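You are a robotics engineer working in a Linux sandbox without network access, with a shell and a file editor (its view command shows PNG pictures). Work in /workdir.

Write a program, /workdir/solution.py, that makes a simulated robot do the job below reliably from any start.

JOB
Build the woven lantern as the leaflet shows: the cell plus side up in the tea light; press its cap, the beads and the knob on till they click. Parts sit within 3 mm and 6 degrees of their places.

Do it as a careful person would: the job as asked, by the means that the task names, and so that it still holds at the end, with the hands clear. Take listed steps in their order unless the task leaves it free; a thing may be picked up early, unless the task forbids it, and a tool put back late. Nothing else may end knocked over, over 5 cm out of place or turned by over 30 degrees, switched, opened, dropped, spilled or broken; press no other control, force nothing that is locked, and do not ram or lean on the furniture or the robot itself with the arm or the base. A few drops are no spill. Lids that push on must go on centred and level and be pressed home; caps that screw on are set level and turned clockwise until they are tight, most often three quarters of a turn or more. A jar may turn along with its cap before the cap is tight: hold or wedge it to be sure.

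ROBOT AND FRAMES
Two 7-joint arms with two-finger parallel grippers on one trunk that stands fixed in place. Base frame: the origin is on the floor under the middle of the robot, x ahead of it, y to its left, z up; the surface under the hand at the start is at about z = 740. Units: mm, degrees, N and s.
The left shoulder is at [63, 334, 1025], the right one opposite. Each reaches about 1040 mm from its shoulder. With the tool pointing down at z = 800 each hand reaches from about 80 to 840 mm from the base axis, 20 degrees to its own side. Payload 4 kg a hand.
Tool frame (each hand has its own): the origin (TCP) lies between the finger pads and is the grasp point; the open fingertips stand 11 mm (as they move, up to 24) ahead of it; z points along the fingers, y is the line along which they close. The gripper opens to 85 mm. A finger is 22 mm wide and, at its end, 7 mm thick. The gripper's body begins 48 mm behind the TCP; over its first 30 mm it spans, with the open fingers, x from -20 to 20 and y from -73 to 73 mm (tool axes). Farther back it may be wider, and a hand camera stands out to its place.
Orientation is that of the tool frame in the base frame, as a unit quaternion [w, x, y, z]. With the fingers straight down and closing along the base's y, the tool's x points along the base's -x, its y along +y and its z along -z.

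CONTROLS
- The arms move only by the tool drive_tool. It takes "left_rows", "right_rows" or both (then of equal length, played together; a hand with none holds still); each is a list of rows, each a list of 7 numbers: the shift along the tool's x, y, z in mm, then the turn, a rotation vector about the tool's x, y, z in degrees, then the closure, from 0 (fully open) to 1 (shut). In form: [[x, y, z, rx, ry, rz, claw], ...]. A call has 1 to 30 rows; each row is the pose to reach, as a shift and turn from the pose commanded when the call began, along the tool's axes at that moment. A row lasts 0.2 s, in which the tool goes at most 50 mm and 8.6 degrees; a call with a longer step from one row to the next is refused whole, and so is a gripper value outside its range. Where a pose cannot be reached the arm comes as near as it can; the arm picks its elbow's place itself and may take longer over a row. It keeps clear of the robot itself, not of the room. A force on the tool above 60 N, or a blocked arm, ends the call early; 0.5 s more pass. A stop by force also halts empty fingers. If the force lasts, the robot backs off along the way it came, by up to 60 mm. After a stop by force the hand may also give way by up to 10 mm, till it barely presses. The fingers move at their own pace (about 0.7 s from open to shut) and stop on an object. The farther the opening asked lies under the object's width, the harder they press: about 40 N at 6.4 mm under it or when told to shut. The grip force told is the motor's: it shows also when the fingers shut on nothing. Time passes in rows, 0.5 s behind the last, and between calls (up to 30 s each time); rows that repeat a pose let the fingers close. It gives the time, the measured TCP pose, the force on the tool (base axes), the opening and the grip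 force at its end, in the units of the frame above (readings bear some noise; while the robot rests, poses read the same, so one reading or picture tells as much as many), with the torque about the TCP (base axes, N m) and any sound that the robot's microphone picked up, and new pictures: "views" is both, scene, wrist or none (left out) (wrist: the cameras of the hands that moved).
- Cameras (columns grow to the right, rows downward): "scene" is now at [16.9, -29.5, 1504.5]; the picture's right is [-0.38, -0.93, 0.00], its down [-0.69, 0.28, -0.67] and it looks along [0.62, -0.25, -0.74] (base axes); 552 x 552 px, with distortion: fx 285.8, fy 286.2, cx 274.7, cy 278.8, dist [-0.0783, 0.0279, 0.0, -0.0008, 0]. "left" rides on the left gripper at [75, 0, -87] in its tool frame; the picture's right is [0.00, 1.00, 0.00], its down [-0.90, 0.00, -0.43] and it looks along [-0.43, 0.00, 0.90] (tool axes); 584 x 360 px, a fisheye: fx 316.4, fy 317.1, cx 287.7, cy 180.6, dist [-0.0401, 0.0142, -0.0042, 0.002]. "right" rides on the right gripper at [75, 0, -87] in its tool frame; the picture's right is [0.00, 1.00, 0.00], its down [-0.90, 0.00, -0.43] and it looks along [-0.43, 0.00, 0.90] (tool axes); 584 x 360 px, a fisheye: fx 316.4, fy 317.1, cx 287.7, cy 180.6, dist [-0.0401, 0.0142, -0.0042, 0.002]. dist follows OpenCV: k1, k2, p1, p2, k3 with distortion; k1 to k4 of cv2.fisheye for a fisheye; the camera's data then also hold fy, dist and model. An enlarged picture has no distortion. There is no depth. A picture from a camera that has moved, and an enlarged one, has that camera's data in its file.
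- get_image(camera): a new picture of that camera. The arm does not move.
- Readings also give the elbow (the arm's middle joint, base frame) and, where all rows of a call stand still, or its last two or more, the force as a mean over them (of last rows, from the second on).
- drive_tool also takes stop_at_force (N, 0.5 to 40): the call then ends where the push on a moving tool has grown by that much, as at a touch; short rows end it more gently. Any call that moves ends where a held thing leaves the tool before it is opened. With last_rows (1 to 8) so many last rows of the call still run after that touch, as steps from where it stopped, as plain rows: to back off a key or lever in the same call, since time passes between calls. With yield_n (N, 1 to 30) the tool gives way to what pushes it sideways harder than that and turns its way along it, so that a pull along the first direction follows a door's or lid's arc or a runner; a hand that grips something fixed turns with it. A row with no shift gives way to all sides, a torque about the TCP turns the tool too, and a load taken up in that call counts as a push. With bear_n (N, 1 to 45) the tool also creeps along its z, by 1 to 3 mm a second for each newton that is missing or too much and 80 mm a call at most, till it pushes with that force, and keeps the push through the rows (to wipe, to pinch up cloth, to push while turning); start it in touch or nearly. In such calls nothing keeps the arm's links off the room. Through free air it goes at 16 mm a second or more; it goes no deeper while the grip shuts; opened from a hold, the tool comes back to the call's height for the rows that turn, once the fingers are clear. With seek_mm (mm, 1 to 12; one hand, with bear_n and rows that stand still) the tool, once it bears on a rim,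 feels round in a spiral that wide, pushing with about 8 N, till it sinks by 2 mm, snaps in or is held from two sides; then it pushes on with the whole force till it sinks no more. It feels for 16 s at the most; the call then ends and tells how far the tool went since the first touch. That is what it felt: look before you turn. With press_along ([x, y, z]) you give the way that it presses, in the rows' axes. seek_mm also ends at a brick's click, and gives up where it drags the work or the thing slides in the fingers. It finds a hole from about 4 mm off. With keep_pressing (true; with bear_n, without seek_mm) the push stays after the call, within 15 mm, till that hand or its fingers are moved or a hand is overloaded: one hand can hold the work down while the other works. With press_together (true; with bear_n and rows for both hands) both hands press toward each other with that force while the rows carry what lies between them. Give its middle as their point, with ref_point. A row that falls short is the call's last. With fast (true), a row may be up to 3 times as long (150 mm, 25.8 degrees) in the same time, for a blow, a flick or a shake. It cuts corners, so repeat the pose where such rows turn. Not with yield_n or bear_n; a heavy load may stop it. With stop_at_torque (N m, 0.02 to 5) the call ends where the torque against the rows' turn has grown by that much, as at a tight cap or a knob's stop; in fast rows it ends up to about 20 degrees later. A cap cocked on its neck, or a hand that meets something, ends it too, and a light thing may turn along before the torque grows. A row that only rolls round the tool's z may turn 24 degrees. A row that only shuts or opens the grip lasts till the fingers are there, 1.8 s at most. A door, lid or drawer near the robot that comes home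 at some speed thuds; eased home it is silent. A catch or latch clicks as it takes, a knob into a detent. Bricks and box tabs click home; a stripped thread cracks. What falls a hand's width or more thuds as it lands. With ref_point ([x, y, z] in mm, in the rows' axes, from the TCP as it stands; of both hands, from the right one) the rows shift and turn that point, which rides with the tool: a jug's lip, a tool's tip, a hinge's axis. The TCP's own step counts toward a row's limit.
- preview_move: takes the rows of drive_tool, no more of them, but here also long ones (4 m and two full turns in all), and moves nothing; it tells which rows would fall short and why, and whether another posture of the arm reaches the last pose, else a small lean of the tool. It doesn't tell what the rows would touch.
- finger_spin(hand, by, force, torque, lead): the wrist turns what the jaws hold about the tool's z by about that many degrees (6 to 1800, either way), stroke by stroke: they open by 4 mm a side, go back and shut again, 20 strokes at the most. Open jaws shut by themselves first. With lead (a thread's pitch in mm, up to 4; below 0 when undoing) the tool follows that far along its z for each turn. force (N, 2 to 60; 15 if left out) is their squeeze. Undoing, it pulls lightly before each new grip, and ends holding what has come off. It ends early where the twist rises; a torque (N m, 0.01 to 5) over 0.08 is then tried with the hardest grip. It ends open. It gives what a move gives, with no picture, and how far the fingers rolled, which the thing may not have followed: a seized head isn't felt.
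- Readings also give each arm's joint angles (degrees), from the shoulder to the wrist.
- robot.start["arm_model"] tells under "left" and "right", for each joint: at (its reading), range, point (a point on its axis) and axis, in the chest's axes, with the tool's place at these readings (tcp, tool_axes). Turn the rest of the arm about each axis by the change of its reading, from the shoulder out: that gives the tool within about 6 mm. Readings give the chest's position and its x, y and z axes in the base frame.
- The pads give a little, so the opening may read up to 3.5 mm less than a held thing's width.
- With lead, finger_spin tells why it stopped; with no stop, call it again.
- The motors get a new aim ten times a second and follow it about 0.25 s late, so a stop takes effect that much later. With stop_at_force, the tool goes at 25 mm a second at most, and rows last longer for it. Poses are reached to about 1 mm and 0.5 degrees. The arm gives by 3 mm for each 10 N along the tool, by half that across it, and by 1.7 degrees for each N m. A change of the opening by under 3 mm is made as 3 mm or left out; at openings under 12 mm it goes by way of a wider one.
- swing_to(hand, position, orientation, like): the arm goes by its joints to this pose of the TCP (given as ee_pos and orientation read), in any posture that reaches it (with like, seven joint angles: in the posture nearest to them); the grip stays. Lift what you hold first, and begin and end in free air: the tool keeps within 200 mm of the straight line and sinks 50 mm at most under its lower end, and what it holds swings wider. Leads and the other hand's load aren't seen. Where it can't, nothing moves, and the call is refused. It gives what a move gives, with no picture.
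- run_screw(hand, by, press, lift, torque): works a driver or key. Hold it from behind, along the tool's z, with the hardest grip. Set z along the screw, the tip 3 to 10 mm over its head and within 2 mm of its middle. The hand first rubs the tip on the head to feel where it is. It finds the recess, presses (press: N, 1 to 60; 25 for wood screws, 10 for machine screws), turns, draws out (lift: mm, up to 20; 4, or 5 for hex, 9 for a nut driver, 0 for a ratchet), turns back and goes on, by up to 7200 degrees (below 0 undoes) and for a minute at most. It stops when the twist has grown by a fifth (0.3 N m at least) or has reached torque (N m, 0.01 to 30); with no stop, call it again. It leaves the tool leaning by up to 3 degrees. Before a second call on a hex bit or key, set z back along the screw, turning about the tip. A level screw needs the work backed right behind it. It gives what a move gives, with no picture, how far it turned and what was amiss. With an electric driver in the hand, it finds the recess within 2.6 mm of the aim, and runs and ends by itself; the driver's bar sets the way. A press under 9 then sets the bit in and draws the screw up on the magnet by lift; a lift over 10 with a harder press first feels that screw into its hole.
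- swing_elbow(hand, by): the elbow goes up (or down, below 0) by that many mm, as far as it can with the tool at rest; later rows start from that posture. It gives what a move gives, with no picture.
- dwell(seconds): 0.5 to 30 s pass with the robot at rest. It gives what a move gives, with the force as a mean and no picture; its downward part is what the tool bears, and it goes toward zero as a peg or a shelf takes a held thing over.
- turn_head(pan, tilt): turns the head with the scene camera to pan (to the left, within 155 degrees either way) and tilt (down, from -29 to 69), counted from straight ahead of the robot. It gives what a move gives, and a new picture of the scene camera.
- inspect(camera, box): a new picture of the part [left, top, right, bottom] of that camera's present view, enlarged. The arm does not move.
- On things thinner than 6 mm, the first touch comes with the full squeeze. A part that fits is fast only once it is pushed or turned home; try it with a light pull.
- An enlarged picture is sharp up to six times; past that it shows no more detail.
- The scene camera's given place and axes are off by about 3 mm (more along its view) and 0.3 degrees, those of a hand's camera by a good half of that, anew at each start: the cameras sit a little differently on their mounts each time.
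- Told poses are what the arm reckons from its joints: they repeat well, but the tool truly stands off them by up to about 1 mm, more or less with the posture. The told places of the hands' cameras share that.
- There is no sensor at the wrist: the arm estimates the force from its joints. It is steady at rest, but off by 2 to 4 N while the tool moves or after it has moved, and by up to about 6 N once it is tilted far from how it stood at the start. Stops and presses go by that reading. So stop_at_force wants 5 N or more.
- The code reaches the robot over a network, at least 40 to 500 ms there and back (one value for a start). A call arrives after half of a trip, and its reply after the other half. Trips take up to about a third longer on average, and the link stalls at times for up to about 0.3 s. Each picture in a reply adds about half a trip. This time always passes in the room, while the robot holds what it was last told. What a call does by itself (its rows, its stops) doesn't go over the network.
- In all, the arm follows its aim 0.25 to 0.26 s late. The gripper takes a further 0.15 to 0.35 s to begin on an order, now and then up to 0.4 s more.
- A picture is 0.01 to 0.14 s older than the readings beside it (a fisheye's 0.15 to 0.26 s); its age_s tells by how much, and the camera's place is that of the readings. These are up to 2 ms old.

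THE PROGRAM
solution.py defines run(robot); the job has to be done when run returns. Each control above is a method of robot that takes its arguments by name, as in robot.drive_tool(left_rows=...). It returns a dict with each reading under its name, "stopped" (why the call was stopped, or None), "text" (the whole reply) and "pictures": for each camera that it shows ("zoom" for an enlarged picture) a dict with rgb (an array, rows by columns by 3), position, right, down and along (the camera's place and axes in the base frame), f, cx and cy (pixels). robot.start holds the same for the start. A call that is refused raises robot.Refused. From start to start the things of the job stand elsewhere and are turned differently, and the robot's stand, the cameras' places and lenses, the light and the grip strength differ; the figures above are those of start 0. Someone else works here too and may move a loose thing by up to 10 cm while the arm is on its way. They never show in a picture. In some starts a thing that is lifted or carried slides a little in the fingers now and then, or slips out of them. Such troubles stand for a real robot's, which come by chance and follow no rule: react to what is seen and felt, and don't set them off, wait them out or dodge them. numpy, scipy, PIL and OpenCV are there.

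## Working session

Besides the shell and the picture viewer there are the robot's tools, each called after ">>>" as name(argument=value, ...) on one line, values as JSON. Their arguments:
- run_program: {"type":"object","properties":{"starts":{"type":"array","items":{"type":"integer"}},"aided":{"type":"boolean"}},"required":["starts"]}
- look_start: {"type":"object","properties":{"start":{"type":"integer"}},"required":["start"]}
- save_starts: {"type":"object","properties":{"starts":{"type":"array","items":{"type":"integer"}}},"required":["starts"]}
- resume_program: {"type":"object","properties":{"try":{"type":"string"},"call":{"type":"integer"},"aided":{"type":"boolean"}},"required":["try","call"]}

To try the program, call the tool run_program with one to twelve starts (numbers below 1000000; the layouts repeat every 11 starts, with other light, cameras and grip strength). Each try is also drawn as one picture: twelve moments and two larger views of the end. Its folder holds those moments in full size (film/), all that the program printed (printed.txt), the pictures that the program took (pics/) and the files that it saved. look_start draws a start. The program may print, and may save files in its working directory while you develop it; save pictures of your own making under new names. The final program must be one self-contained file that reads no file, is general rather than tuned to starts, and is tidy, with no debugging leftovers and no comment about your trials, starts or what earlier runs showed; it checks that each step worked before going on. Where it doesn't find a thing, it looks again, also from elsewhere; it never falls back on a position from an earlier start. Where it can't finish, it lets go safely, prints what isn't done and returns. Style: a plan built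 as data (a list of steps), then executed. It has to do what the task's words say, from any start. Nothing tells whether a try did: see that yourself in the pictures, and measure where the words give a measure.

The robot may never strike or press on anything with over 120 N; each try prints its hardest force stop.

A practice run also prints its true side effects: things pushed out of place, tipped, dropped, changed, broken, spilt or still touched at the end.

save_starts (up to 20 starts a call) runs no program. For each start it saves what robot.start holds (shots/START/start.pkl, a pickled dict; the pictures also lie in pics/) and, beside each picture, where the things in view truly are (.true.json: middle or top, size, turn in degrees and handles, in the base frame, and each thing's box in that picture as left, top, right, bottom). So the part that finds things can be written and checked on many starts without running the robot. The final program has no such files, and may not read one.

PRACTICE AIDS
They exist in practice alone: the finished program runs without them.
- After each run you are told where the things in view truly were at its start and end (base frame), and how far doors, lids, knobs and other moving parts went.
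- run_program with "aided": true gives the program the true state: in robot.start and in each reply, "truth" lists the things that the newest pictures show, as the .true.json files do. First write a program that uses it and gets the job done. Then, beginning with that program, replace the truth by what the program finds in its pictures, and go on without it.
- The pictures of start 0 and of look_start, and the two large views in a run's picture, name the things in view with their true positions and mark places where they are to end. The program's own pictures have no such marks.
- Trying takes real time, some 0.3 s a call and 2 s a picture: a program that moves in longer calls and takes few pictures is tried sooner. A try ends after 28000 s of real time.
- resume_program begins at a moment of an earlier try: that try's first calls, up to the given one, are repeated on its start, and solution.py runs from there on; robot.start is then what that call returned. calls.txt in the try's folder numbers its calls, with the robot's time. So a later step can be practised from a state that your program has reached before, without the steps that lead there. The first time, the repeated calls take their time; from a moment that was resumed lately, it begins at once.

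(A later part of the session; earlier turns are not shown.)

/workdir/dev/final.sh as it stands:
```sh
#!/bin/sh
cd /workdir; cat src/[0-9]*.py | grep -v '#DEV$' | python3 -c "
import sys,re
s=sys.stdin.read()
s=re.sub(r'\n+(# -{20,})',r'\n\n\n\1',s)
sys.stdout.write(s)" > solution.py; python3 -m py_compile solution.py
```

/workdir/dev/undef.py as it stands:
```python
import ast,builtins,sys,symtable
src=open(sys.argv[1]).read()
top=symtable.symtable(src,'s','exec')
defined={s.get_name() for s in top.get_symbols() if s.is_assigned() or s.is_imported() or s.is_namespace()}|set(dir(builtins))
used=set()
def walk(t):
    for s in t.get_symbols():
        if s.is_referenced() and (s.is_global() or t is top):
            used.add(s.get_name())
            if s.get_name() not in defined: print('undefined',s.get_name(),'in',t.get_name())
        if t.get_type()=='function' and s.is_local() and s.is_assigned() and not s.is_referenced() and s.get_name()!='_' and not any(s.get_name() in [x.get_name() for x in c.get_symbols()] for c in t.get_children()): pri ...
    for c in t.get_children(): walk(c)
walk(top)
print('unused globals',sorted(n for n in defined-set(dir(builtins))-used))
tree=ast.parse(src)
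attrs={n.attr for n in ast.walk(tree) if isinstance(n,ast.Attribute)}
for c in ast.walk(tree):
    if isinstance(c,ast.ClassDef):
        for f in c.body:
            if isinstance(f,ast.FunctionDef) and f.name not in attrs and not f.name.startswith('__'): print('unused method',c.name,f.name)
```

```bash
cd /workdir && cat src/65_bench.py
```

```text
# ---------------------------------------------------------------- what stands where

class Bench:
    """What is known of the table: its fixtures, the parts in the racks and the lantern so far."""

    def __init__(self, survey, base):
        self.survey, self.first_views, self.base = survey, survey.views, base
        self.table = base[2, 3] - BASE_TOP
        self.built, self.stock, self.passed_over = {}, [], []
        self.bounds = self.find_bounds()
        self.fixtures = [(JIG, base), *self.bounds]
        posts, cards = self.find_rack("post rack", POST_RACK), self.find_rack("card rack", CARD_RACK)
        self.stock += [Part(POST, posts @ shift(27 * i, 27 * j, 18)) for i, j in CORNERS]
        for slot in (cards @ shift(y=46 * (k - 2.5)) for k in range(6)):
            if card := survey.card_in(slot):
                kind, height = (PANEL, 5) if card[0] == "panel" else (ARCH, 12)
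                self.stock.append(Part(kind, slot @ shift(z=height), card[1]))

    def find_rack(self, name, shape):
        T = shift(z=self.table - TABLE) @ self.survey.place_of(name, self.fixtures)
        self.fixtures.append((shape, T))
        return T

    def find_bounds(self):
        """The wall at the table's right end and the leaflet that leans behind the kit."""
        survey, (x, y) = self.survey, self.base[:2, 3]
        bare = survey.layer(0, "table")
        wall = survey.ys[(bare.mean(axis=0) < 0.25) & (survey.ys < y)].max(initial=survey.ys[0])
        foot = survey.xs[(bare[:, np.abs(survey.ys - y) < 150].mean(axis=1) < 0.15)
                         & (survey.xs > x)].min(initial=survey.xs[-1])
        leaflet = [(foot + back, side, z) for side in (-1000, 1000) for back, z in ((0, 0), (400, 0), (180, 400))]
        return [(Shape().box((0, 1200), (wall - 400, wall), (0, 900)), shift(z=self.table)),
                (Shape().solid(leaflet), shift(z=self.table))]

    def lantern(self, but=()):
        return [(BASE, self.base)] + [part.thing for name, part in self.built.items() if name not in but]

    def landmarks(self):
        """The parts that show best where the lantern is."""
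        if "frame" in self.built:
            return [self.built["frame"].thing]
        return [(BASE, self.base)] + [(POST.shape, self.seat(STEPS[name]))
                                      for name, part in self.built.items() if part.kind is POST]

    def obstacles(self, but=None):
        return self.fixtures + self.lantern() + [part.thing for part in self.stock if part is not but]

    def shift_lantern(self, change):
        self.base = change @ self.base
        for part in self.built.values():
            part.pose = change @ part.pose

    def candidates(self, step, near):
        """The parts that may serve this step, the likeliest first."""
        parts = [part for part in self.stock if part.serves(step)]
        parts.sort(key=lambda part: (part.stands, norm(part.pose[:3, 3] - near)))
        if step.kind.name in LOOKS:
            raised = shift(z=self.table - TABLE + (PEDESTAL if step.kind is CELL else 0))
            parts += [Part(step.kind, raised @ T) for _, T in self.survey.find(step.kind.name, 0.68)
                      if clearance(apply(T, [(0, 0, 5)]), self.obstacles())[0] > 3]
        return [part for part in parts
                if all(kind is not step.kind or norm(part.middle[:2] - spot) > 10 for kind, spot in self.passed_over)]

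    def forget(self, part):
        self.stock = [other for other in self.stock if other is not part]

    def unaccounted_for(self, wanted):
        """How many parts of this part's or step's kind and colour are neither built in nor in the stock."""
        needed = [step for step in PLAN if (step.kind, step.colour) == (wanted.kind, wanted.colour)]
        return sum(step.name not in self.built for step in needed) - sum(part.serves(wanted) for part in self.stock)

    def loose_things(self, but):
        """The larger parts that still lie on the table, apart from this kind."""
        steps = [STEPS[name] for name in ("cell", "cap", "shade", "frame") if name not in self.built]
        return [part.thing for step in steps if step.kind is not but for part in self.candidates(step, 0)[:1]]

    def free_spots(self):
        """Places on the table around the lantern, with how much room they have."""
        room = self.survey.CELL * cv2.distanceTransform((self.survey.heights == 0).astype(np.uint8), cv2.DIST_L2, 5)
        spots = np.vstack([radius * ring(24) for radius in (170, 230, 290)]) + self.base[:3, 3] - BASE_TOP * UP
        return zip(spots, sample(room, self.survey.cells(spots)[None])[0])

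    def clutter(self, but=()):
        """A map of how high unknown and loose things stand, apart from these."""
        known = np.zeros_like(self.survey.heights)
        for shape, T in [*self.fixtures, *but]:
            outline = self.survey.cells(apply(T, shape.corners)).round().astype(np.int32)
            cv2.fillConvexPoly(known, cv2.convexHull(outline), 1)
        return self.survey.heights * (1 - cv2.dilate(known, np.ones((7, 7))))

    def seat(self, step):
        """Where the part belongs, going by how the parts that take it really stand."""
        meant = self.base @ pose(step.place[:3], (0, 0, step.place[3]))
        takers = [self.built[name] for name in step.on]
        if len(takers) == 1:
            on, height = takers[0].pose, step.place[2] - STEPS[step.on[0]].place[2]
            turn = turned(z=wrap(yaw_of(on) - yaw_of(self.base), 90) * (takers[0].kind is FRAME))
            middle = apply(on, (0, 0, height + step.kind.entry)) - step.kind.entry * UP
            return at(turn @ self.base, middle) @ pose((*step.place[:2], 0), (0, 0, step.place[3]))
        if takers:
            tops = np.array([apply(post.pose, (0, 0, step.place[2] + step.kind.entry)) for post in takers])
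            holes = apply(self.base, POST_SPAN * np.sign(apply(inv(self.base), tops)))
            a, b = ((points - points.mean(axis=0))[:, :2] @ (1, 1j) for points in (holes, tops))
            turn = turned(z=np.degrees(np.angle(np.sum(b * a.conj()))))
            return at(turn @ meant, (*tops.mean(axis=0)[:2], meant[2, 3]))
        return meant


def alike(kind, T):
    """The poses in which the part looks as it does at T."""
    return [T @ turned(z=turn) for turn in np.arange(0, 360, kind.period or 15)]


def nearest_alike(kind, T, wanted):
    return min(alike(kind, T), key=lambda U: norm(turn_of(inv(U) @ wanted)))


# ---------------------------------------------------------------- choosing a hold

@dataclass
class Hold:
    awkwardness: float
    part: Part              # as it is then taken to be
    pose: np.ndarray        # of the tool
    opening: float          # of the fingers, before they shut
    pitch: float = 0.0      # by how many degrees a fallen card lies askew between them

    def raising(self):
        """The tool's poses that raise such a card about its far edge, into line with the fingers."""
        angles = np.radians(np.linspace(self.pitch, 0, 5))
        arc = -1.5 * self.part.radius * np.column_stack([0 * angles, np.sin(angles), np.cos(angles)])
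        return [self.pose @ pose(step) for step in arc[1:] - arc[0]]


def holds(part):
    """Every way to hold the part with the pads flat on its sides."""
    kind, grips, heights, found = part.kind, part.kind.grips, part.corners[:, 2], []
    if kind.is_ball and not part.stands:
        grips += tuple((kind.shape.middle, level @ part.pose[:3, :3], 5) for level in ring(24)[:12])
    for (point, axis, awkwardness), way in product(grips, (1, -1)):
        T, y = pose(apply(part.pose, point)), way * part.pose[:3, :3] @ axis
        if abs(y[2]) > 0.9:
            continue
        z = unit(y[2] * y - UP)
        T[:3, :3] = np.column_stack([np.cross(y, z), y, z])
        T[2, 3] = max(T[2, 3], min(heights.min() + 3.5, heights.max() - 0.5))
        room = T[2, 3] - heights.min() - 1.4
        for tilt, aside in product(range(-65, 66, 5), (0, 6) if kind.is_ball else (0,)):
            sin, cos = abs(np.sin(np.radians(tilt))) + 1e-9, np.cos(np.radians(tilt))
            inset = 11 + aside if aside else min(11, room / 2 / sin)
            depth = min(kind.depth, (room - inset * sin) / cos)
            hold = T @ turned(y=tilt) @ shift(np.sign(tilt) * (11 - inset), 0, depth - fingertips(kind.width))
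            wanted = 15 if kind is POST else 0
            cost = awkwardness + abs(tilt - wanted) / 3 + 40 * abs(y[2]) + abs(heading(hold) - 175) / 60
            if not aside or (tilt and depth > 1.5):
                found.append(Hold(cost + 4 * aside, part, hold, kind.width + PLAY))
    return found + (scoops(part) if kind.is_card and not part.stands else [])


def scoops(card):
    """Holds for a fallen card: the fingers come down more steeply than it lies, one of them past a free edge."""
    kind, tip, found = card.kind, fingertips(card.kind.width), []
    for (point, _, awkwardness), yaw, turn in product(kind.grips, (0, 180), range(-45, 46, 15)):
        in_line = tool(point, yaw, turn) @ shift(z=9 - tip)
        outline = apply(inv(in_line), kind.shape.points)
        edge, up = outline[np.abs(outline[:, 0]) < 11, 2].min(), np.sign((card.pose @ in_line)[2, 1])
        for pitch in range(0, 66, 5):
            gape = (tip - edge) * np.tan(np.radians(pitch))
            hold = card.pose @ in_line @ pose(edge * UP, (up * pitch, 0, 0)) @ shift(0, up * gape / 2, -edge)
            found.append(Hold(45 + awkwardness + abs(turn) / 3 + pitch / 2, card.moved_to(hold @ inv(in_line)), hold,
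                              kind.width + gape + 7, up * pitch))
    return found


def guises(part):
    """What the part can be handled as."""
    if part.kind is ARCH and not part.stands:
        return [part, Part(ARCH_BY_ITS_LEG, part.pose, part.colour)]
    return [part, part.upended()] if part.kind.reversible and not part.stands else [part]


def gripped_point(held):
    """Where the pads meet a part whose pose is given in the tool frame."""
    return min(apply(held.pose, [grip[0] for grip in held.kind.grips]), key=lambda point: norm(point - (0, 0, 15)))


def crowding(hold, opening, things, margin):
    """What it costs that the gripper comes so near these things; infinite if it would touch one."""
    skin = gripper_skin(opening)
    room = clearance(apply(hold, skin), things) - margin * np.where(skin[:, 2] < -16, 2.5, 1)
    return np.inf if room.min() < 0 else 12 * ramp(room.min(), 8, 0) ** 2


class Clutter:
    """The table and whatever stands on it that has no known shape."""

    def __init__(self, bench, but=()):
        self.bench, heights = bench, bench.clutter(but)
        self.spreads = [(cv2.dilate(heights, cv2.getStructuringElement(cv2.MORPH_ELLIPSE, (n, n))), weight)
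                        for n, weight in ((1, 1.0), (5, 0.2), (11, 0.05))]

    def cost(self, hold, opening):
        points = apply(hold, gripper_skin(opening))
        above, cells = points[:, 2] - self.bench.table, self.bench.survey.cells(points)[None]
        if above.min() < 0.5:
            return np.inf
        return sum(weight * np.sum(sample(heights, cells, cv2.INTER_NEAREST)[0] > above)
                   for heights, weight in self.spreads)


def choose_seat(hand, bench, step, held, seen=None):
    """Of the like-looking ways that the held part can sit, the handiest, as (cost, pose)."""
    kind, best = held.kind, (np.inf, None)
    seats = [(abs(heading(T @ inv(held.pose)) - 175) / 60 + short, short, T)
             for T in alike(kind, bench.seat(step)) for short in ((0, 40) if kind is PANEL else (0,))]
    for cost, short, seat in sorted(seats, key=lambda option: option[0]):
        hold = shift(z=kind.drop + 1) @ seat @ inv(held.pose)
        cost += max(0, norm(swing_of(hold)) - 25) / 2
        if cost < best[0] and hand.can_take_up(hold) and hand.can_take_up(shift(z=kind.entry + 15) @ hold):
            cost += crowding(shift(z=short) @ hold, kind.width + RELEASE, bench.obstacles(but=seen), 0)
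            best = min(best, (cost, seat), key=lambda option: option[0])
            if not kind.period and cost < np.inf:
                break
    return best


def choose_hold(hand, bench, seen, later):
    """The hold that keeps clearest of the part's neighbours, or None. later tells what it will cost at the seat."""
    obstacles, clutter, best = bench.obstacles(seen), Clutter(bench, [seen.thing]), (np.inf, None)
    options = sorted((hold for guise in guises(seen) for hold in holds(guise)), key=lambda hold: hold.awkwardness)
    for margin, risk in ((2.0, 0), (0.8, 25)):
        for hold in options:
            cost, part, T, out = hold.awkwardness + risk, hold.part, hold.pose, way_out(hold.pose)
            if cost > best[0] - 3:
                break
            if not (hand.can_take_up(T) and hand.can_take_up(pose(part.kind.lift * out) @ T)):
                continue
            if not (seen.stands or hand.can_take_up(hand.within_reach(shift(z=150) @ T))):
                continue
            cost += clutter.cost(T, hold.opening)
            for back in (0,) if out[2] > 0.99 else (0, 15, 30):
                if cost < best[0]:
                    cost += crowding(pose(back * out) @ T, hold.opening, obstacles, margin)
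            if cost < best[0] and clearance(apply(T, between_pads(hold.opening)), obstacles).min() < 0:
                continue
            if cost < best[0] and crowding(T, part.kind.width + 3, [part.thing], 0) < np.inf:
                cost += later(part.moved_to(inv(T) @ part.pose))
                best = min(best, (cost, hold), key=lambda option: option[0])
    if best[1] is not None:  #DEV
        note('  hold', p6(seen.pose), 'yaw %.0f tilt %.0f roll %.0f cost %.1f w %.0f' % (heading(best[1].pose), *np.degrees(np.arcsin(best[1].pose[2, :2])), best[0], best[1].opening), apply(inv(best[1].part.pose) @ best[1].pose, (0, 0, 15)).round(), 'in plane %.0f' % (180 - lean_of(inv(best[1].part.pose) @ best[1].pose)))  #DEV
    return best[1]


def wanted_shove(bench, card):
    """How to slide a fallen card so that a corner comes free: the point to touch, the normal there, and the shift.

    It is to go part way over the left edge of its rack. One that hangs off the rack is first drawn back on."""
    rack, face = dict(bench.fixtures)[CARD_RACK], card.face
    left, middle = rack[:3, 0] * np.sign(rack[1, 0]), card.middle + card.kind.width / 2 * face
    room = 52 - (middle - rack[:3, 3]) @ left
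    if face[2] > 0.99:
        corner = max(card.corners, key=lambda point: point[1] - point[0])
        aside, nearer = min(86 - (corner - rack[:3, 3]) @ left, room), max(0, middle[0] - rack[0, 3] - 90)
        return middle, face, aside * left - (nearer, 0, 0)
    uphill, inward = unit(UP - face[2] * face), unit(face * (-1, -1, 0))
    length = ((card.corners - middle) @ uphill).max()
    foot = middle - length * uphill
    if foot[2] < bench.table + 10:
        return middle + min(length - 6, 40) * uphill, UP, 50 * inward
    along = np.cross(UP, inward) * np.sign(inward[0])
    edge = foot + 45 * face[2] * uphill + ((card.corners - foot) @ along).min() * along
    return edge - 4 * UP, -along, min(27, room) * along


def choose_shove(hand, bench, card, point, normal, slide):
    """The handiest tool pose whose shut fingertips touch a fallen card for this shove, or None."""
    obstacles, best = bench.obstacles(card), (np.inf, None)
    for yaw, tilt in product(range(90, 271, 15), range(-30, 46, 15)):
        T = tool(point, yaw, tilt) @ shift(z=-fingertips(0))
        tips = apply(T, [(11 * i, 7 * j, fingertips(0)) for i, j in CORNERS]) - point
        T = pose(-(tips @ normal).min() * normal + (normal[2] - 1) * tips[:, 2].min() * UP) @ T
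        way = [pose(step) @ T for step in (12 * normal, 0 * UP, slide)]
        if all(hand.can_take_up(U) and hand.can_take_up(shift(z=40) @ U) for U in way):
            cost = np.ptp(tips @ normal) + crowding(way[0], 0, [card.thing], 2)
            cost += abs(tilt) / 4 + max(crowding(U, 0, obstacles, 0.8) for U in way)
            best = min(best, (cost, T), key=lambda option: option[0])
    if best[1] is not None:  #DEV
        note('  shove', point.round(), slide.round(), 'yaw %.0f tilt %.0f cost %.1f' % (heading(best[1]), np.degrees(np.arcsin(best[1][2, 0])), best[0]))  #DEV
    return best[1]


def rest_misfit(held, T):
    """By how many degrees the held part misses lying handy on the table, with the tool turned as at T."""
    lean = lean_of(T @ held.pose)
    return abs(lean - 90) if held.kind.name not in LOOKS else lean


def rest_cost(held):
    """What it costs to put the part down, as upright as the tool's tilt allows, and to take it anew."""
    if held.kind.is_card:
        return np.inf
    return 80 + min(rest_misfit(held, tool((0, 0, 0), 180, tilt)) + abs(tilt) / 3 for tilt in range(-45, 61, 5))


def choose_rest(hand, bench, held):
    """The tool pose that puts the held part down in the open, so that it is easy to take again; or None."""
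    if rest_cost(held) == np.inf:
        return None
    opening, clutter, options = held.kind.width + RELEASE, Clutter(bench), []
    spots = [(spot, 10 * ramp(room - held.radius, 70, 0) + RANDOM.uniform(0, 4))
             for spot, room in bench.free_spots() if room > held.radius]
    for yaw, tilt in product(range(60, 301, 20), range(-60, 76, 3)):
        T = tool((0, 0, 0), yaw, tilt)
        part = held.moved_to(T @ held.pose)
        middle, bottom = part.middle, part.corners[:, 2].min()
        fall = max(0, bottom + 1 - apply(T, gripper_shape(opening).corners)[:, 2].min())
        cost = rest_misfit(held, T) + abs(tilt) / 10 + abs(yaw - 175) / 60 + fall
        options += [(cost + cramped, at(T, spot - (*middle[:2], bottom - fall))) for spot, cramped in spots]

    def hindrance(T):
        if not (hand.can_take_up(T) and hand.can_take_up(shift(z=150) @ T)):
            return np.inf
        cost = clutter.cost(T, opening)
        return cost if cost > 100 else cost + crowding(T, opening, bench.obstacles(), 4)

    best = np.inf, None
    for cost, T in sorted(options, key=lambda option: option[0]):
        if cost > best[0] - 1:
            break
        cost, part = cost + hindrance(T), held.moved_to(T @ held.pose)
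        if cost < best[0] and lean_of(part.pose) > 30:
            way = np.degrees(np.arctan2(part.pose[1, 2], part.pose[0, 2]))
            anew = [tool(part.middle + 20 * UP, yaw, tilt) for yaw, tilt in ((way, 60), (way + 180, -45))]
            cost += min(100, *map(hindrance, anew))
        best = min(best, (cost, T), key=lambda option: option[0])
    if best[1] is not None:  #DEV
        note('  rest', p6(best[1] @ held.pose), 'yaw %.0f tilt %.0f cost %.1f lean %.0f' % (heading(best[1]), np.degrees(np.arcsin(best[1][2, 0])), best[0], lean_of(best[1] @ held.pose)))  #DEV
    return best[1]
```

```bash
cd /workdir && sed -n 1,300p src/70_builder.py
```

```text
# ---------------------------------------------------------------- building

def calibrate(views, base):
    """The camera's mount and the base's pose that best explain several views of the base."""
    matched = []
    for view in views:
        T, quality = fit(BASE, base, (3, 3, 2, 0.3, 0.3, 1.5), [view])
        note('  calib view', p6(T), round(quality, 2))  #DEV
        if quality < 0.45:
            raise Trouble("the base is not clearly seen")
        points, tangents = visible_edges(BASE, T, view)
        matched.append((view, points, view.match(apply(T, points), tangents @ T[:3, :3].T, 3)))

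    def residuals(x):
        for view in views:
            view.camera = moved(view.told, x[:6])
        T = moved(base, [*x[6:9], 0, 0, x[9]])
        return np.concatenate([x / (2, 2, 2, 0.2, 0.2, 0.2, 5, 5, 0.1, 3)]
                              + [0.3 * misfit(view, apply(T, points), match) for view, points, match in matched])

    x = least_squares(residuals, np.zeros(10)).x
    note('  calibrated', x.round(2))  #DEV
    return moved(np.eye(4), x[:6]), moved(base, [*x[6:9], 0, 0, x[9]])


# Where a part is aimed if it doesn't go in at once: along x and y in units of its play, and a turn in degrees.
NUDGES = ((0, 0, 0), (0, 0, 0), (1.4, 0, 0), (0, 1, 0), (0, -1, 0), (-1.4, 0, 0), (0, 0, 0.5), (0, 0, -0.5),
          (0, 2, 0), (0, -2, 0), (1, 1, 0.3), (-1, -1, 0.3), (-1, 1, -0.3), (1, -1, -0.3))


class Builder:
    """The right hand builds; the left hand's camera watches from the side."""

    def __init__(self, robot):
        self.hand, self.watcher = Hand(robot, "right"), Hand(robot, "left")
        self.bench = None
        self.held = self.lost = self.origin = None
        self.slipped = self.regrip = False
        self.watching = None

    # ---- getting about

    @property
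    def load(self):
        """The held part, in the base frame."""
        return self.held.moved_to(self.hand.pose @ self.held.pose)

    def gripper(self):
        return [self.hand.thing]

    def feel(self, *waypoints, **options):
        """Move; False if a touch ended the move."""
        arrived = self.hand.move(*waypoints, **options)
        alarm = "left the tool" in str(self.hand.stopped)
        if self.held and (alarm or not self.hand.grips(self.held.kind.width)):
            note('  left the tool at', p6(self.load.pose), self.hand.width, self.hand.squeeze)  #DEV
            self.hand.grip(self.hand.opening)
            if not self.hand.grips(self.held.kind.width):
                self.lost, self.held, self.slipped = self.load, None, True
                raise Trouble(f"the {self.lost.kind.name} has slipped out of the fingers")
        return self.feel(*self.hand.remaining, **options) if alarm else arrived

    def go(self, *waypoints, **options):
        if not self.feel(*waypoints, **options):
            raise Trouble(f"the arm stopped on its way ({self.hand.stopped})")

    def aloft(self, T):
        """T, raised until the gripper and its load pass over everything on the table."""
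        parts = [*self.bench.built.values(), *self.bench.stock] if self.bench else []
        top = max([part.corners[:, 2].max() for part in parts], default=TABLE + 145)
        corners = np.vstack([gripper_shape(self.hand.opening).corners, *([self.held.corners] if self.held else [])])
        room = 30 if self.held and self.held.kind is PANEL else 22
        T = self.hand.within_reach(shift(z=max(0, top + room - apply(T, corners)[:, 2].min())) @ T)
        for bound, away in zip(self.bench.bounds if self.bench else (), (shift(y=3), shift(x=-3))):
            while clearance(apply(T, corners), [bound]).min() < 12:
                T = away @ T
        return T

    def travel(self, goal):
        """Up, across with the wrist turning the way that its joint allows, and down to the goal."""
        hand = self.hand
        if hand.joints[5] < 5 or abs(hand.joints[4]) > 135 or hand.stopped == "out of reach":
            self.unwind()
        start, end = self.aloft(hand.aim), self.aloft(goal)
        count = max(4, int(abs(heading(end) - heading(start)) / 24))
        self.go(start, *(self.aloft(under_way(start, end, k / count)) for k in range(1, count)), end)
        hand.raise_elbow()
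        self.go(goal, step=25)

    def unwind(self):
        """Get the arm back into its usual posture, high above the table."""
        hand = self.hand
        home = tool(hand.shoulder + (400, 0, 90))
        hand.move(shift(z=max(0, home[2, 3] - hand.aim[2, 3])) @ hand.aim)
        hand.move(at(hand.aim, home[:3, 3]))
        hand.swing_to(home, like=hand.posture(home).tolist())
        note('  unwound', hand.joints)  #DEV

    def watch(self, wanted):
        """Bring the left hand's camera to bear on the lantern, or take it out of the way."""
        watcher = self.watcher
        if wanted and not self.watching:
            middle = apply(self.bench.base, (0, 0, 100))
            yaw = np.degrees(np.arctan2(*(middle - watcher.shoulder)[1::-1])) - 3
            watcher.move(looking_at(middle, 620, yaw, -42))
        elif not wanted and self.watching is not False:
            parked = tool(watcher.shoulder + (300, -120, 60), 0)
            if not watcher.move(shift(z=max(0, parked[2, 3] - 80 - watcher.pose[2, 3])) @ watcher.aim, parked):
                watcher.swing_to(parked)
        self.watching = wanted

    # ---- looking

    def look_around(self, aside=0):
        """Survey the table from above, from places that lie up to so far beside the usual ones."""
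        hand, views = self.hand, []
        self.watch(False)
        offset = np.array([*15 + RANDOM.uniform(-aside, aside, 2), 0])
        spots = [(x, y) for k, y in enumerate((190, -70, -320)) for x in (320, 490, 680)[::1 if k % 2 == 0 else -1]]
        self.go(self.aloft(hand.aim))
        hand.opening = WIDEST
        for x, y in spots:
            place = (hand.shoulder[0] + x, hand.shoulder[1] + y, TABLE + 290) + offset
            goal = hand.within_reach(tool(place, 180, min(20, (x - 320) / 10)))
            self.go(goal) if views else self.travel(goal)
            views.append(hand.picture())
        survey = Survey(views, unhidden_pixels(hand), hand.shoulder)
        if self.bench:
            self.bench.survey, self.bench.passed_over = survey, []
        return survey

    def prepare(self):
        """Take stock of the table; again, and from other places, if something of the kit isn't seen."""
        for aside in (0, 25, 40):
            try:
                self.take_stock(self.look_around(aside))
            except Trouble as trouble:
                print(f"looking around: {trouble}")
            if self.bench and not any(self.bench.unaccounted_for(step) for step in PLAN if step.kind.name not in LOOKS):
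                return
        if not self.bench:
            raise Missing("the base and the racks were not found")

    def take_stock(self, survey):
        """Feel for the base's height, learn from it how the hand's camera sits on its mount, and find the racks."""
        hand, found = self.hand, survey.place_of("base")
        base = pose(found[:3, 3] + BASE_TOP * UP, (0, 0, wrap(yaw_of(found), 90)))
        hand.opening = 0
        self.travel(tool(apply(base, (-42, 0, fingertips(0) + 8))))
        if self.feel(shift(z=-16) @ hand.aim, step=1.5, stop_at_force=6):
            raise Trouble("the base is not to be felt")
        base[2, 3] = hand.pose[2, 3] - fingertips(0)
        self.go(shift(z=30) @ hand.aim, step=10)
        hand.opening, views = WIDEST, []
        for yaw, tilt, distance in ((180, 0, 210), (270, 0, 270), (90, 0, 270), (180, 25, 280)):
            self.travel(looking_at(base[:3, 3], distance, yaw, tilt))
            views.append(hand.enlarged(apply(base, BASE.corners)))
        hand.mount, base = calibrate(views, base)
        for view in survey.views:
            view.camera = view.told @ hand.mount
        self.bench = Bench(Survey(survey.views, survey.unhidden, hand.shoulder), base)

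    def both_views(self, points):
        self.watch(True)
        return [self.hand.enlarged(points), self.watcher.enlarged(points)]

    def examine(self, guess, others, least):
        """The part that lies about there, whichever way up, as seen from three sides; or None."""
        views, self.hand.opening = [], WIDEST
        for yaw in sorted((75, 180, 285), reverse=bool(heading(self.hand.aim) > 180)):
            self.travel(self.aloft(looking_at(guess.middle, 300, yaw)))
            views.append(self.hand.enlarged(guess.corners, 45))
        T, quality = how_it_lies(guess.kind, guess.pose, views, others)
        note('  examined', guess.moved_to(T).middle.round(1), 'lean %.0f q %.2f' % (lean_of(T), quality)); show('examine', views, [(guess.kind.shape, T)], others); checkpoint((guess, views, others, self.bench.table), 'ex%d' % _S['calls'])  #DEV
        part, bench = guess.moved_to(T), self.bench
        seen = quality > least and is_credible(part, views, others, bench)
        return at_rest(part, views, bench.table) if seen else None

    def search_for(self, lost, afresh=False):
        """Find the missing parts like this one and take them into the stock; unless afresh, only in new places."""
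        bench, found = self.bench, []
        self.look_around(aside=25 * afresh)
        bench.stock = [part for part in bench.stock if part.kind is not lost.kind or part.kind.name not in LOOKS]
        known, missing = bench.obstacles() + bench.loose_things(but=lost.kind), bench.unaccounted_for(lost)
        changed = [1 if afresh else changes(view, earlier)
                   for view, earlier in zip(bench.survey.views, bench.first_views)]
        guesses = likely_poses(Evidence(bench.survey, lost, known, bench.table, changed), lost.kind.shape)[:6]
        if lost.kind is PANEL:
            guesses += [(0.9, T) for T in woven_poses(bench.survey.views, known)]
        guesses = sorted(guesses + [(0.55, self.origin)] * bool(self.lost), key=lambda guess: -guess[0])
        note('  guesses', missing, [(round(float(q), 2), *lost.moved_to(T).middle.round().tolist()) for q, T in guesses])  #DEV
        for score, T in guesses:
            if len(found) < missing and score > (0.5 if found else 0.1):
                part = self.examine(lost.moved_to(T), known, (0.56 if lost.kind.period else 0.68) - score / 4)
                if part and all(norm(part.middle - other.middle) > 10 for other in found):
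                    found.append(part)
        bench.stock += found
        checkpoint(self, 'lost%d' % _S['calls'])  #DEV
        return found

    # ---- taking a part

    def fetch(self, step):
        """Get a part for this step into the fingers, looking again if none is where it was last seen."""
        bench = self.bench
        for looked in range(4):
            if looked == 1:
                self.look_around(aside=15)
            elif looked:
                bench.stock = [part for part in bench.stock if not part.serves(step)]
                self.search_for(Part(step.kind, np.eye(4), step.colour), afresh=looked > 2)
            for part in bench.candidates(step, self.hand.shoulder)[:4]:
                bench.passed_over.append((part.kind, part.middle[:2]))
                if self.take(step, part):
                    return
        raise Missing(f"no {step.kind.name} was found that can be picked up")

    def look_closely(self, part, above):
        """The part as the hand's camera sees it from above its hold, or None if it isn't there."""
        hand, kind, views = self.hand, part.kind, []
        racked = kind.name not in LOOKS
        stations = [above]
        if racked:
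            stations.insert(0, pose(45 * unit((hand.shoulder - above[:3, 3]) * (1, 1, 0)) + 30 * UP) @ above)
        for station in map(hand.within_reach, stations):
            self.go(station, step=25) if views else self.travel(station)
            views.append(hand.enlarged(part.corners))
        others = self.bench.obstacles(but=part)
        spread = (2.5, 2.5, 0.5, 0.5 * racked, 0.3 * racked, 1.5 if kind.period else 0)
        T, quality = max((fit(*part.thing, spread, views, others) for _ in range(2)), key=lambda found: found[1])
        note('  look', p6(T), round(quality, 2)); show('look ' + kind.name, views, [(kind.shape, T)], others)  #DEV
        part = part.moved_to(pose(apply(T, 8 * UP) - 8 * UP, (0, 0, yaw_of(T))))
        return part if quality > 0.42 and looks_right(part, views, others) else None

    def take(self, step, seen):
        """Pick the part up, after a close look if it stands. False if it isn't there or can't be had."""
        hand, bench = self.hand, self.bench
        self.regrip = not (seen.stands or seen.kind.period)

        def later(held):
            direct = np.inf if self.regrip else choose_seat(hand, bench, step, held, seen)[0]
            return min(direct, rest_cost(held))

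        hold = choose_hold(hand, bench, seen, later)
        if hold is None:
            note('  no hold', p6(seen.pose))  #DEV
            if seen.kind is PANEL and seen.middle[2] > bench.table + 6 and not seen.stands:
                self.shove(seen)
            return False
        if self.watching and not (seen.stands and norm(hold.pose[:2, 3] - self.watcher.pose[:2, 3]) > 230):
            self.watch(False)
        hand.opening = hold.opening
        rise = hold.part.corners[:, 2].max() - apply(hold.pose, gripper_shape(hand.opening).corners)[:, 2].min()
        if seen.stands:
            part = self.look_closely(seen, shift(z=rise + 18) @ hold.pose)
            if part is None:
                return False
            hold = replace(hold, part=part, pose=part.pose @ inv(seen.pose) @ hold.pose)
            self.go(hand.within_reach(shift(z=rise + 5) @ hold.pose), step=10)
        else:
            before = pose(30 * way_out(hold.pose)) @ hold.pose
            self.travel(hand.within_reach(shift(z=max(rise - 10, 20)) @ before))
            self.feel(before, step=5, stop_at_force=9)
        self.grasp(seen, hold)
        return True

    def shove(self, card):
        """Slide a fallen card with the shut fingertips, if there is room for that."""
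        hand, (point, normal, slide) = self.hand, wanted_shove(self.bench, card)
        touch = choose_shove(hand, self.bench, card, point, normal, slide)
        if touch is not None and norm(slide) > 4:
            self.watch(False)
            hand.opening, before = 0, pose(12 * normal) @ touch
            self.travel(shift(z=30) @ before)
            self.bench.forget(card)
            self.lost = card
            self.feel(before, pose(-(3 + 20 * normal[2]) * normal) @ touch, step=2, stop_at_force=6)
            pressed = pose(-2.5 * bool(hand.stopped) * normal) @ hand.aim
            self.feel(pressed, pose(slide) @ pressed, step=3, stop_at_force=8 + 14 * normal[2])
            note('  shoved', (hand.pose - touch)[:3, 3].round(1), hand.force)  #DEV
            self.go(pose(12 * normal) @ hand.pose, step=3)
            raise Trouble(f"the {card.kind.name} had to be shoved to where it can be gripped")

    def grasp(self, seen, hold):
        """Go down to the hold, shut the fingers and lift."""
        hand, part, kind, out = self.hand, hold.part, hold.part.kind, way_out(hold.pose)
        most = hold.opening - 2 if kind.is_card and not seen.stands else kind.width + 2 + 2 * kind.is_ball
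        if not hand.stopped and self.feel(hold.pose, step=4, stop_at_force=8):
            hand.settle(hold.pose, within=0.6)
        if not (hand.stopped or part.stands) and np.ptp(part.corners[:, 2]) < 7:
            self.feel(shift(z=-6) @ hold.pose, step=1, stop_at_force=6)
        if hand.stopped:
            growth = (fingertips(kind.width) - fingertips(hand.opening)) * -hold.pose[2, 2]
            self.go(shift(z=growth + 0.4) @ hand.pose)
        if norm(hand.pose[:3, 3] - hold.pose[:3, 3]) < 5:
            hand.grip_gently(kind.width) if kind is SHADE else hand.grip(0)
            if hold.pitch:
                self.feel(*hold.raising(), step=5, stop_at_force=20)
                part = part.moved_to(hand.aim @ inv(hold.pose) @ part.pose)
```

```bash
cd /workdir && sed -n 301,600p src/70_builder.py
```

```text
        note('  gripped', hand.width, hand.squeeze, hand.force, p6(inv(hold.pose) @ hand.pose)[:3])  #DEV
        self.bench.forget(seen)
        self.origin = part.pose
        if not (hand.grips(kind.width) and kind.width - 4.5 < hand.width < most):
            self.lost = seen
            hand.grip(hold.opening)
            self.go(pose(25 * out) @ hand.aim, step=5)
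            raise Trouble(f"the fingers have missed the {kind.name}")
        held = part.moved_to(inv(hand.pose) @ part.pose)
        self.held = held.moved_to(shift(y=-gripped_point(held)[1]) @ held.pose)
        free = pose(kind.lift * out) @ hand.aim
        way, pull = ([free], 9) if part.stands else ([free, self.aloft(free)], 24 if kind.is_card else 14)
        if not self.feel(*way, step=5, stop_at_force=pull) and "force" in str(hand.stopped):
            self.lost = self.let_go()
            raise Trouble(f"the {kind.name} is stuck")
        hand.clicks = 0

    def set_down(self, rest=None):
        """Put the held part down with the tool at this pose, or else back where it was taken."""
        rest = self.origin @ inv(self.held.pose) if rest is None else rest
        self.watch(False)
        self.travel(shift(z=30) @ rest)
        for aside in (0, 0.7, -0.7, 1.4, -1.4, 0):
            self.go(shift(z=22) @ rest @ shift(y=aside), step=4)
            self.feel(shift(z=-2) @ rest @ shift(y=aside), step=2, stop_at_force=7)
            if self.hand.pose[2, 3] < rest[2, 3] + 6:
                break
        self.lost = self.let_go()

    # ---- fitting a part

    def see_lantern(self, views, others):
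        """Follow any shift of the lantern, and bring the side camera into agreement with the hand's."""
        bench = self.bench
        marks = bench.landmarks()
        others = others + [thing for thing in bench.lantern() if thing[0] not in dict(marks)]
        middle = bench.base @ shift(z=POST_HEIGHT * (len(bench.built) > 5))
        change, quality = fit(Assembly(marks), np.eye(4), (0.8, 0.8, 0, 0, 0, 0.4), views[:1], others, middle)
        if quality > 0.42:
            bench.shift_lantern(change)
        error, agreed = fit(Assembly(bench.landmarks()), np.eye(4), (2, 2, 2, 0.15, 0.15, 0.15), views[1:], others,
                            middle)
        note('  lantern', p6(inv(middle) @ change @ middle)[[0, 1, 5]], round(quality, 2), p6(inv(middle) @ error @ middle), round(agreed, 2))  #DEV
        if agreed > 0.42:
            views[1].camera = inv(error) @ views[1].camera
            self.watcher.mount = inv(views[1].told) @ views[1].camera
        show('lantern', views, bench.landmarks(), others)  #DEV

    def line_up(self, step):
        """Measure how the part sits in the fingers, and how the parts stand that are to take it."""
        hand, bench, kind = self.hand, self.bench, step.kind
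        ground = bench.built["frame"].corners if "frame" in bench.built else apply(bench.base, BASE.corners)
        views = self.both_views(np.vstack([self.load.corners, ground]))
        self.see_lantern(views, self.gripper() + [self.load.thing])
        for name in set(step.on) - {"frame"}:
            taker = bench.built[name]
            spread = (0.5, 0.5, 0, 0, 0, 0) if taker.kind is TEA_LIGHT else (0.1, 0.1, 0, 0.3, 0.3, 0.3)
            T, quality = fit(*taker.thing, spread, views, self.gripper() + [self.load.thing] + bench.lantern([name]))
            if quality > 0.5:
                taker.pose = T
        others = self.gripper() + bench.lantern()
        pads = at(hand.pose, apply(hand.pose, gripped_point(self.held)))
        firm = 0 if kind.is_ball else 0.8 if kind is FRAME else 0.4
        spreads = [(slide, 0.3, slide, firm, slide * (firm > 0), firm) for slide in (1.5, 5)]
        T, quality = max((fit(*self.load.thing, spread, views, others, pads) for spread in spreads),
                         key=lambda found: found[1])
        for sunk in np.arange(6, fingertips(hand.width) - self.held.corners[:, 2].min(), 6)[:4]:
            lower = pose(-sunk * way_out(hand.pose)) @ self.load.pose
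            U, other = fit(kind.shape, lower, spreads[1], views, others, pads)
            if other > quality + 0.06:
                T, quality = U, other
        note('  held change', p6(inv(pads) @ T @ inv(self.load.pose) @ pads), round(quality, 2), 'w', hand.width); show('held ' + step.name, views, [(kind.shape, T)], others)  #DEV
        if quality < (0.55 if kind.is_card else 0.4):
            raise Trouble(f"the {kind.name} is not seen in the fingers")
        self.held.pose = inv(hand.pose) @ T

    def splay(self, step):
        """By how much a panel's two posts lean apart, as they do if one of its edges has missed its groove."""
        posts = [self.bench.built[name] for name in step.on]
        views = self.both_views(np.vstack([post.corners for post in posts]))
        others = self.gripper() + [self.load.thing] + self.bench.lantern(step.on)
        found = [fit(*post.thing, (0.2, 0.2, 0.1, 0.3, 2, 0.5), views, others, at(self.load.pose, post.pose[:3, 3]))
                 for post in posts]
        a, b = (apply(T, POST.crown[0]) for T, _ in found)
        note('  splay', round(norm(a - b) - 2 * POST_SPAN, 1), [(p6(inv(post.pose) @ T)[3:], round(q, 2)) for post, (T, q) in zip(posts, found)]); show('splay', views, [(POST.shape, T) for T, _ in found], others)  #DEV
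        return norm(a - b) - 2 * POST_SPAN

    def insert(self, step, seat, entry):
        """Lower the part by feel; True if it got down to its seat."""
        kind = step.kind

        def height():
            return self.load.pose[2, 3] - seat[2, 3]

        clear = self.feel(shift(z=-8) @ self.hand.aim, step=1.5, stop_at_force=6)
        if kind is PANEL and (clear or height() < entry - 2.5):
            self.feel(shift(z=24 - height()) @ self.hand.aim, step=4, stop_at_force=7)
            if self.splay(step) > 6:
                return False
        for force in (7, 10):
            if (clear or height() < entry - 2.5) and height() > kind.drop + 0.4 * (force - 6):
                clear = self.feel(shift(z=kind.drop - height() - 4) @ self.hand.aim, step=2, stop_at_force=force)
        note('  down', p6(inv(seat) @ self.load.pose), self.hand.force)  #DEV
        return height() < kind.drop + kind.guided

    def put(self, step, seat):
        """Carry the held part to its seat, work it in and let go."""
        hand, kind = self.hand, step.kind
        entry = 2 * kind.entry if step.name == "blue arch" else kind.entry
        hover = {SHADE: 46, POST: 70}.get(kind, entry + 13)

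        def over(height, x=0, y=0, turn=0):
            return seat @ pose((x * kind.play[0], y * kind.play[1], height), (0, 0, turn)) @ inv(self.held.pose)

        if kind.is_card:
            self.travel(self.aloft(over(hover)))
            self.line_up(step)
            self.go(over(hover), step=10)
        else:
            self.travel(over(hover))
        for nudge in NUDGES:
            self.line_up(step)
            seat = nearest_alike(kind, self.bench.seat(step), seat)
            start = over(entry + 2, *nudge)
            self.go(over(hover), start, step=6)
            hand.settle(start, apply(self.held.pose, kind.feet), (*np.multiply(0.55, kind.play), 0.9), seat[:3, :3])
            if self.insert(step, seat, entry):
                return self.let_go()
            self.go(over(hover), step=6)
        raise Trouble(f"the {kind.name} doesn't go into its seat")

    def let_go(self):
        hand, part = self.hand, self.load
        if hand.force[2] > 5:
            hand.move(shift(z=hand.force[2] / 3) @ hand.aim)
        self.held = None
        hand.grip(part.kind.width + RELEASE)
        rise = part.corners[:, 2].max() - apply(hand.pose, gripper_shape(hand.opening).corners)[:, 2].min()
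        self.go(hand.within_reach(pose((rise + 15) * way_out(hand.aim)) @ hand.aim), step=10)
        return part

    def press(self, part):
        """Press on the part with the fingertips; if it is one that clicks, harder and harder until it does."""
        hand = self.hand
        hand.opening = 16 if part.kind in (CAP, TEA_LIGHT) else 0
        crown = max(apply(part.pose, part.kind.crown), key=lambda point: point[2])
        on_top = tool(crown + (1 + fingertips(hand.opening)) * UP, heading(hand.aim))
        self.go(shift(z=36) @ on_top, step=10)
        self.go(shift(z=6) @ on_top, step=6)
        self.feel(shift(z=-6) @ on_top, step=1.5, stop_at_force=6)
        proud = hand.pose[2, 3] - on_top[2, 3]
        note('  touched', round(proud, 2))  #DEV
        if not part.kind.clicks:
            stroke = 3 + part.kind.guided + part.kind.push / 3
            self.feel(shift(z=-stroke) @ hand.aim, step=2, stop_at_force=part.kind.push)
        for force in (12, 18, 24, 30, 37, 45, 45):
            if part.kind.clicks and not hand.clicks and abs(proud) < 2.5:
                hand.drive([hand.aim] * 6, bear_n=force)
                note('  pressed', force, round(hand.pose[2, 3] - on_top[2, 3], 2))  #DEV
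        self.go(shift(z=3) @ hand.pose, shift(z=36) @ on_top, step=5)

    def straighten(self, meant):
        """Pinch a card that leans in its slots, so that it stands as it is meant to."""
        hand = self.hand
        if hold := choose_hold(hand, self.bench, meant, lambda held: 0):
            hand.opening = meant.kind.width + 2 * RELEASE
            self.travel(shift(z=30) @ hold.pose)
            if self.feel(hold.pose, step=4, stop_at_force=7):
                hand.grip(0)
                hand.grip(meant.kind.width + 2 * RELEASE)
            self.go(shift(z=30) @ hold.pose, step=5)

    def look_at_seat(self, step, left_at):
        """The part as it sits in its seat or where it was let go above it, or None if it isn't seen there."""
        kind, seat = step.kind, self.bench.seat(step)
        views = self.both_views(np.vstack([apply(T, kind.shape.corners) for T in (seat, left_at)]))
        others = self.gripper() + self.bench.lantern()
        lean, turn, high = 0 if kind.is_ball else 0.6, 1 if kind.period else 0, max(left_at[2, 3] - seat[2, 3], 4)
        T, quality = fit(kind.shape, seat, (0.6, 0.6, 1.2, lean, lean, turn), views, others)
        halfway = shift(z=high / 2) @ seat
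        U, loosely = fit(kind.shape, halfway, (1, 1, high / 3, 6 * lean, 4 * lean, turn), views, others)
        if loosely > quality + 0.1:
            T, quality = U, loosely
        note('  seated', p6(inv(seat) @ T), round(quality, 2)); show('seated ' + step.name, views, [(kind.shape, T)], others)  #DEV
        part = Part(kind, T, step.colour)
        return part if quality > 0.45 and looks_right(part, views, others) else None

    def make_fast(self, step, left_at):
        """Press the part home if need be, and see that it sits as it should."""
        kind, hand, seat = step.kind, self.hand, self.bench.seat(step)
        self.lost = Part(kind, left_at, step.colour)
        if kind is CELL or (kind.clicks and not hand.clicks):
            self.press(Part(kind, seat))
        for _ in range(4):
            part = self.look_at_seat(step, left_at)
            if part is None:
                raise Trouble(f"the {kind.name} is not seen in its seat")
            high = (apply(part.pose, kind.feet) - apply(seat, kind.feet))[:, 2].max()
            upright = lean_of(part.pose) < (2.5 if kind.shape is ARCH.shape else 4)
            if high < (2.2 if kind.drop else 1.5) and upright and (hand.clicks or not kind.clicks):
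                self.bench.built[step.name], self.lost = part, None
                return
            if kind.shape is ARCH.shape and high < 1.5:
                self.straighten(Part(ARCH, seat))
            elif kind.crown:
                self.press(part)
        raise Trouble(f"the {kind.name} doesn't sit right")

    def attempt(self, step):
        bench = self.bench
        if self.lost:
            found = self.search_for(Part(step.kind, self.lost.pose, step.colour))
            slipped, self.lost, self.slipped = self.slipped, None, False
            for part in found:
                if slipped and part.stands and norm((part.pose - bench.seat(step))[:2, 3]) < 3:
                    bench.forget(part)
                    self.travel(tool((*part.middle[:2], max(part.corners[:, 2].max() + 60, bench.base[2, 3] + 90))))
                    return self.make_fast(step, part.pose)
        if not self.held:
            self.fetch(step)
        seat = None if self.regrip else choose_seat(self.hand, bench, step, self.held)[1]
        if seat is None:
            return self.set_down(choose_rest(self.hand, bench, self.held))
        self.regrip = step.kind.name in LOOKS
        self.make_fast(step, self.put(step, seat).pose)

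    def carry_out(self, step):
        note('STEP', step.name); checkpoint(self, step)  #DEV
        for _ in range(9):
            try:
                self.attempt(step)
            except Missing:
                raise
            except (Trouble, self.hand.robot.Refused) as trouble:
                print(f"{step.name}: {trouble}")
                note('TROUBLE', trouble)  #DEV
            if step.name in self.bench.built:
                return
        raise Trouble(f"the {step.name} could not be fitted")

    # ---- finishing

    def look_over(self):
        """See that pressing the knob on has left the lantern's upper parts in their places."""
        bench = self.bench
        steps = [step for step in PLAN if step.place[2] >= POST_HEIGHT]
        self.hand.opening = WIDEST
        self.travel(self.aloft(looking_at(apply(bench.base, (0, 0, DECK + 20)), 240, 215)))
        views = self.both_views(np.vstack([bench.built[step.name].corners for step in steps]))
        self.see_lantern(views, self.gripper())
        for step, seat in [(step, bench.seat(step)) for step in steps]:
            turn = 0 if step.kind.is_ball else 0.6
            T, quality = fit(step.kind.shape, seat, (1, 1, 1, turn, turn, turn), views,
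                             self.gripper() + bench.lantern([step.name]))
            note('  final', step.name, p6(inv(seat) @ T), round(quality, 2))  #DEV
            if quality < 0.4 or norm((T - seat)[:3, 3]) > 3 or norm(turn_of(inv(seat) @ T)) > 6:
                del bench.built[step.name]
        show('final', views, [bench.built[s.name].thing for s in steps if s.name in bench.built])  #DEV

    def withdraw(self):
        """Put back what is still in the fingers, and take both hands away from the lantern."""
        if self.held:
            self.set_down()
        self.watch(False)
        self.travel(tool(self.hand.shoulder + (380, -100, 0)))

    def undone(self):
        return [step.name for step in PLAN if not self.bench or step.name not in self.bench.built]


def run(robot):
    builder = Builder(robot)
    try:
        builder.prepare()
        for step in PLAN:
            builder.carry_out(step)
        builder.look_over()
    except Exception as trouble:
        import traceback; note('STOPPED', traceback.format_exc())  #DEV
        print("Stopped:", trouble)
    try:
        builder.withdraw()
    except (Trouble, robot.Refused) as trouble:
        print("The hands could not be taken clear:", trouble)
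    print("Not done: " + ", ".join(builder.undone()) if builder.undone() else "The lantern is built.")
```

```bash
cd /workdir && dev/final.sh && cp solution.py dev/good_v4.py && cp solution.py dev/good.py && awk 'length>120' solution.py | wc -l && grep -n "note(\|show(\|checkpoint\|DEV" solution.py; python3 dev/undef.py solution.py | grep -v "unused local" | head; wc -l solution.py
```

```text
0
unused globals ['BEAD', 'run']
2191 solution.py
```

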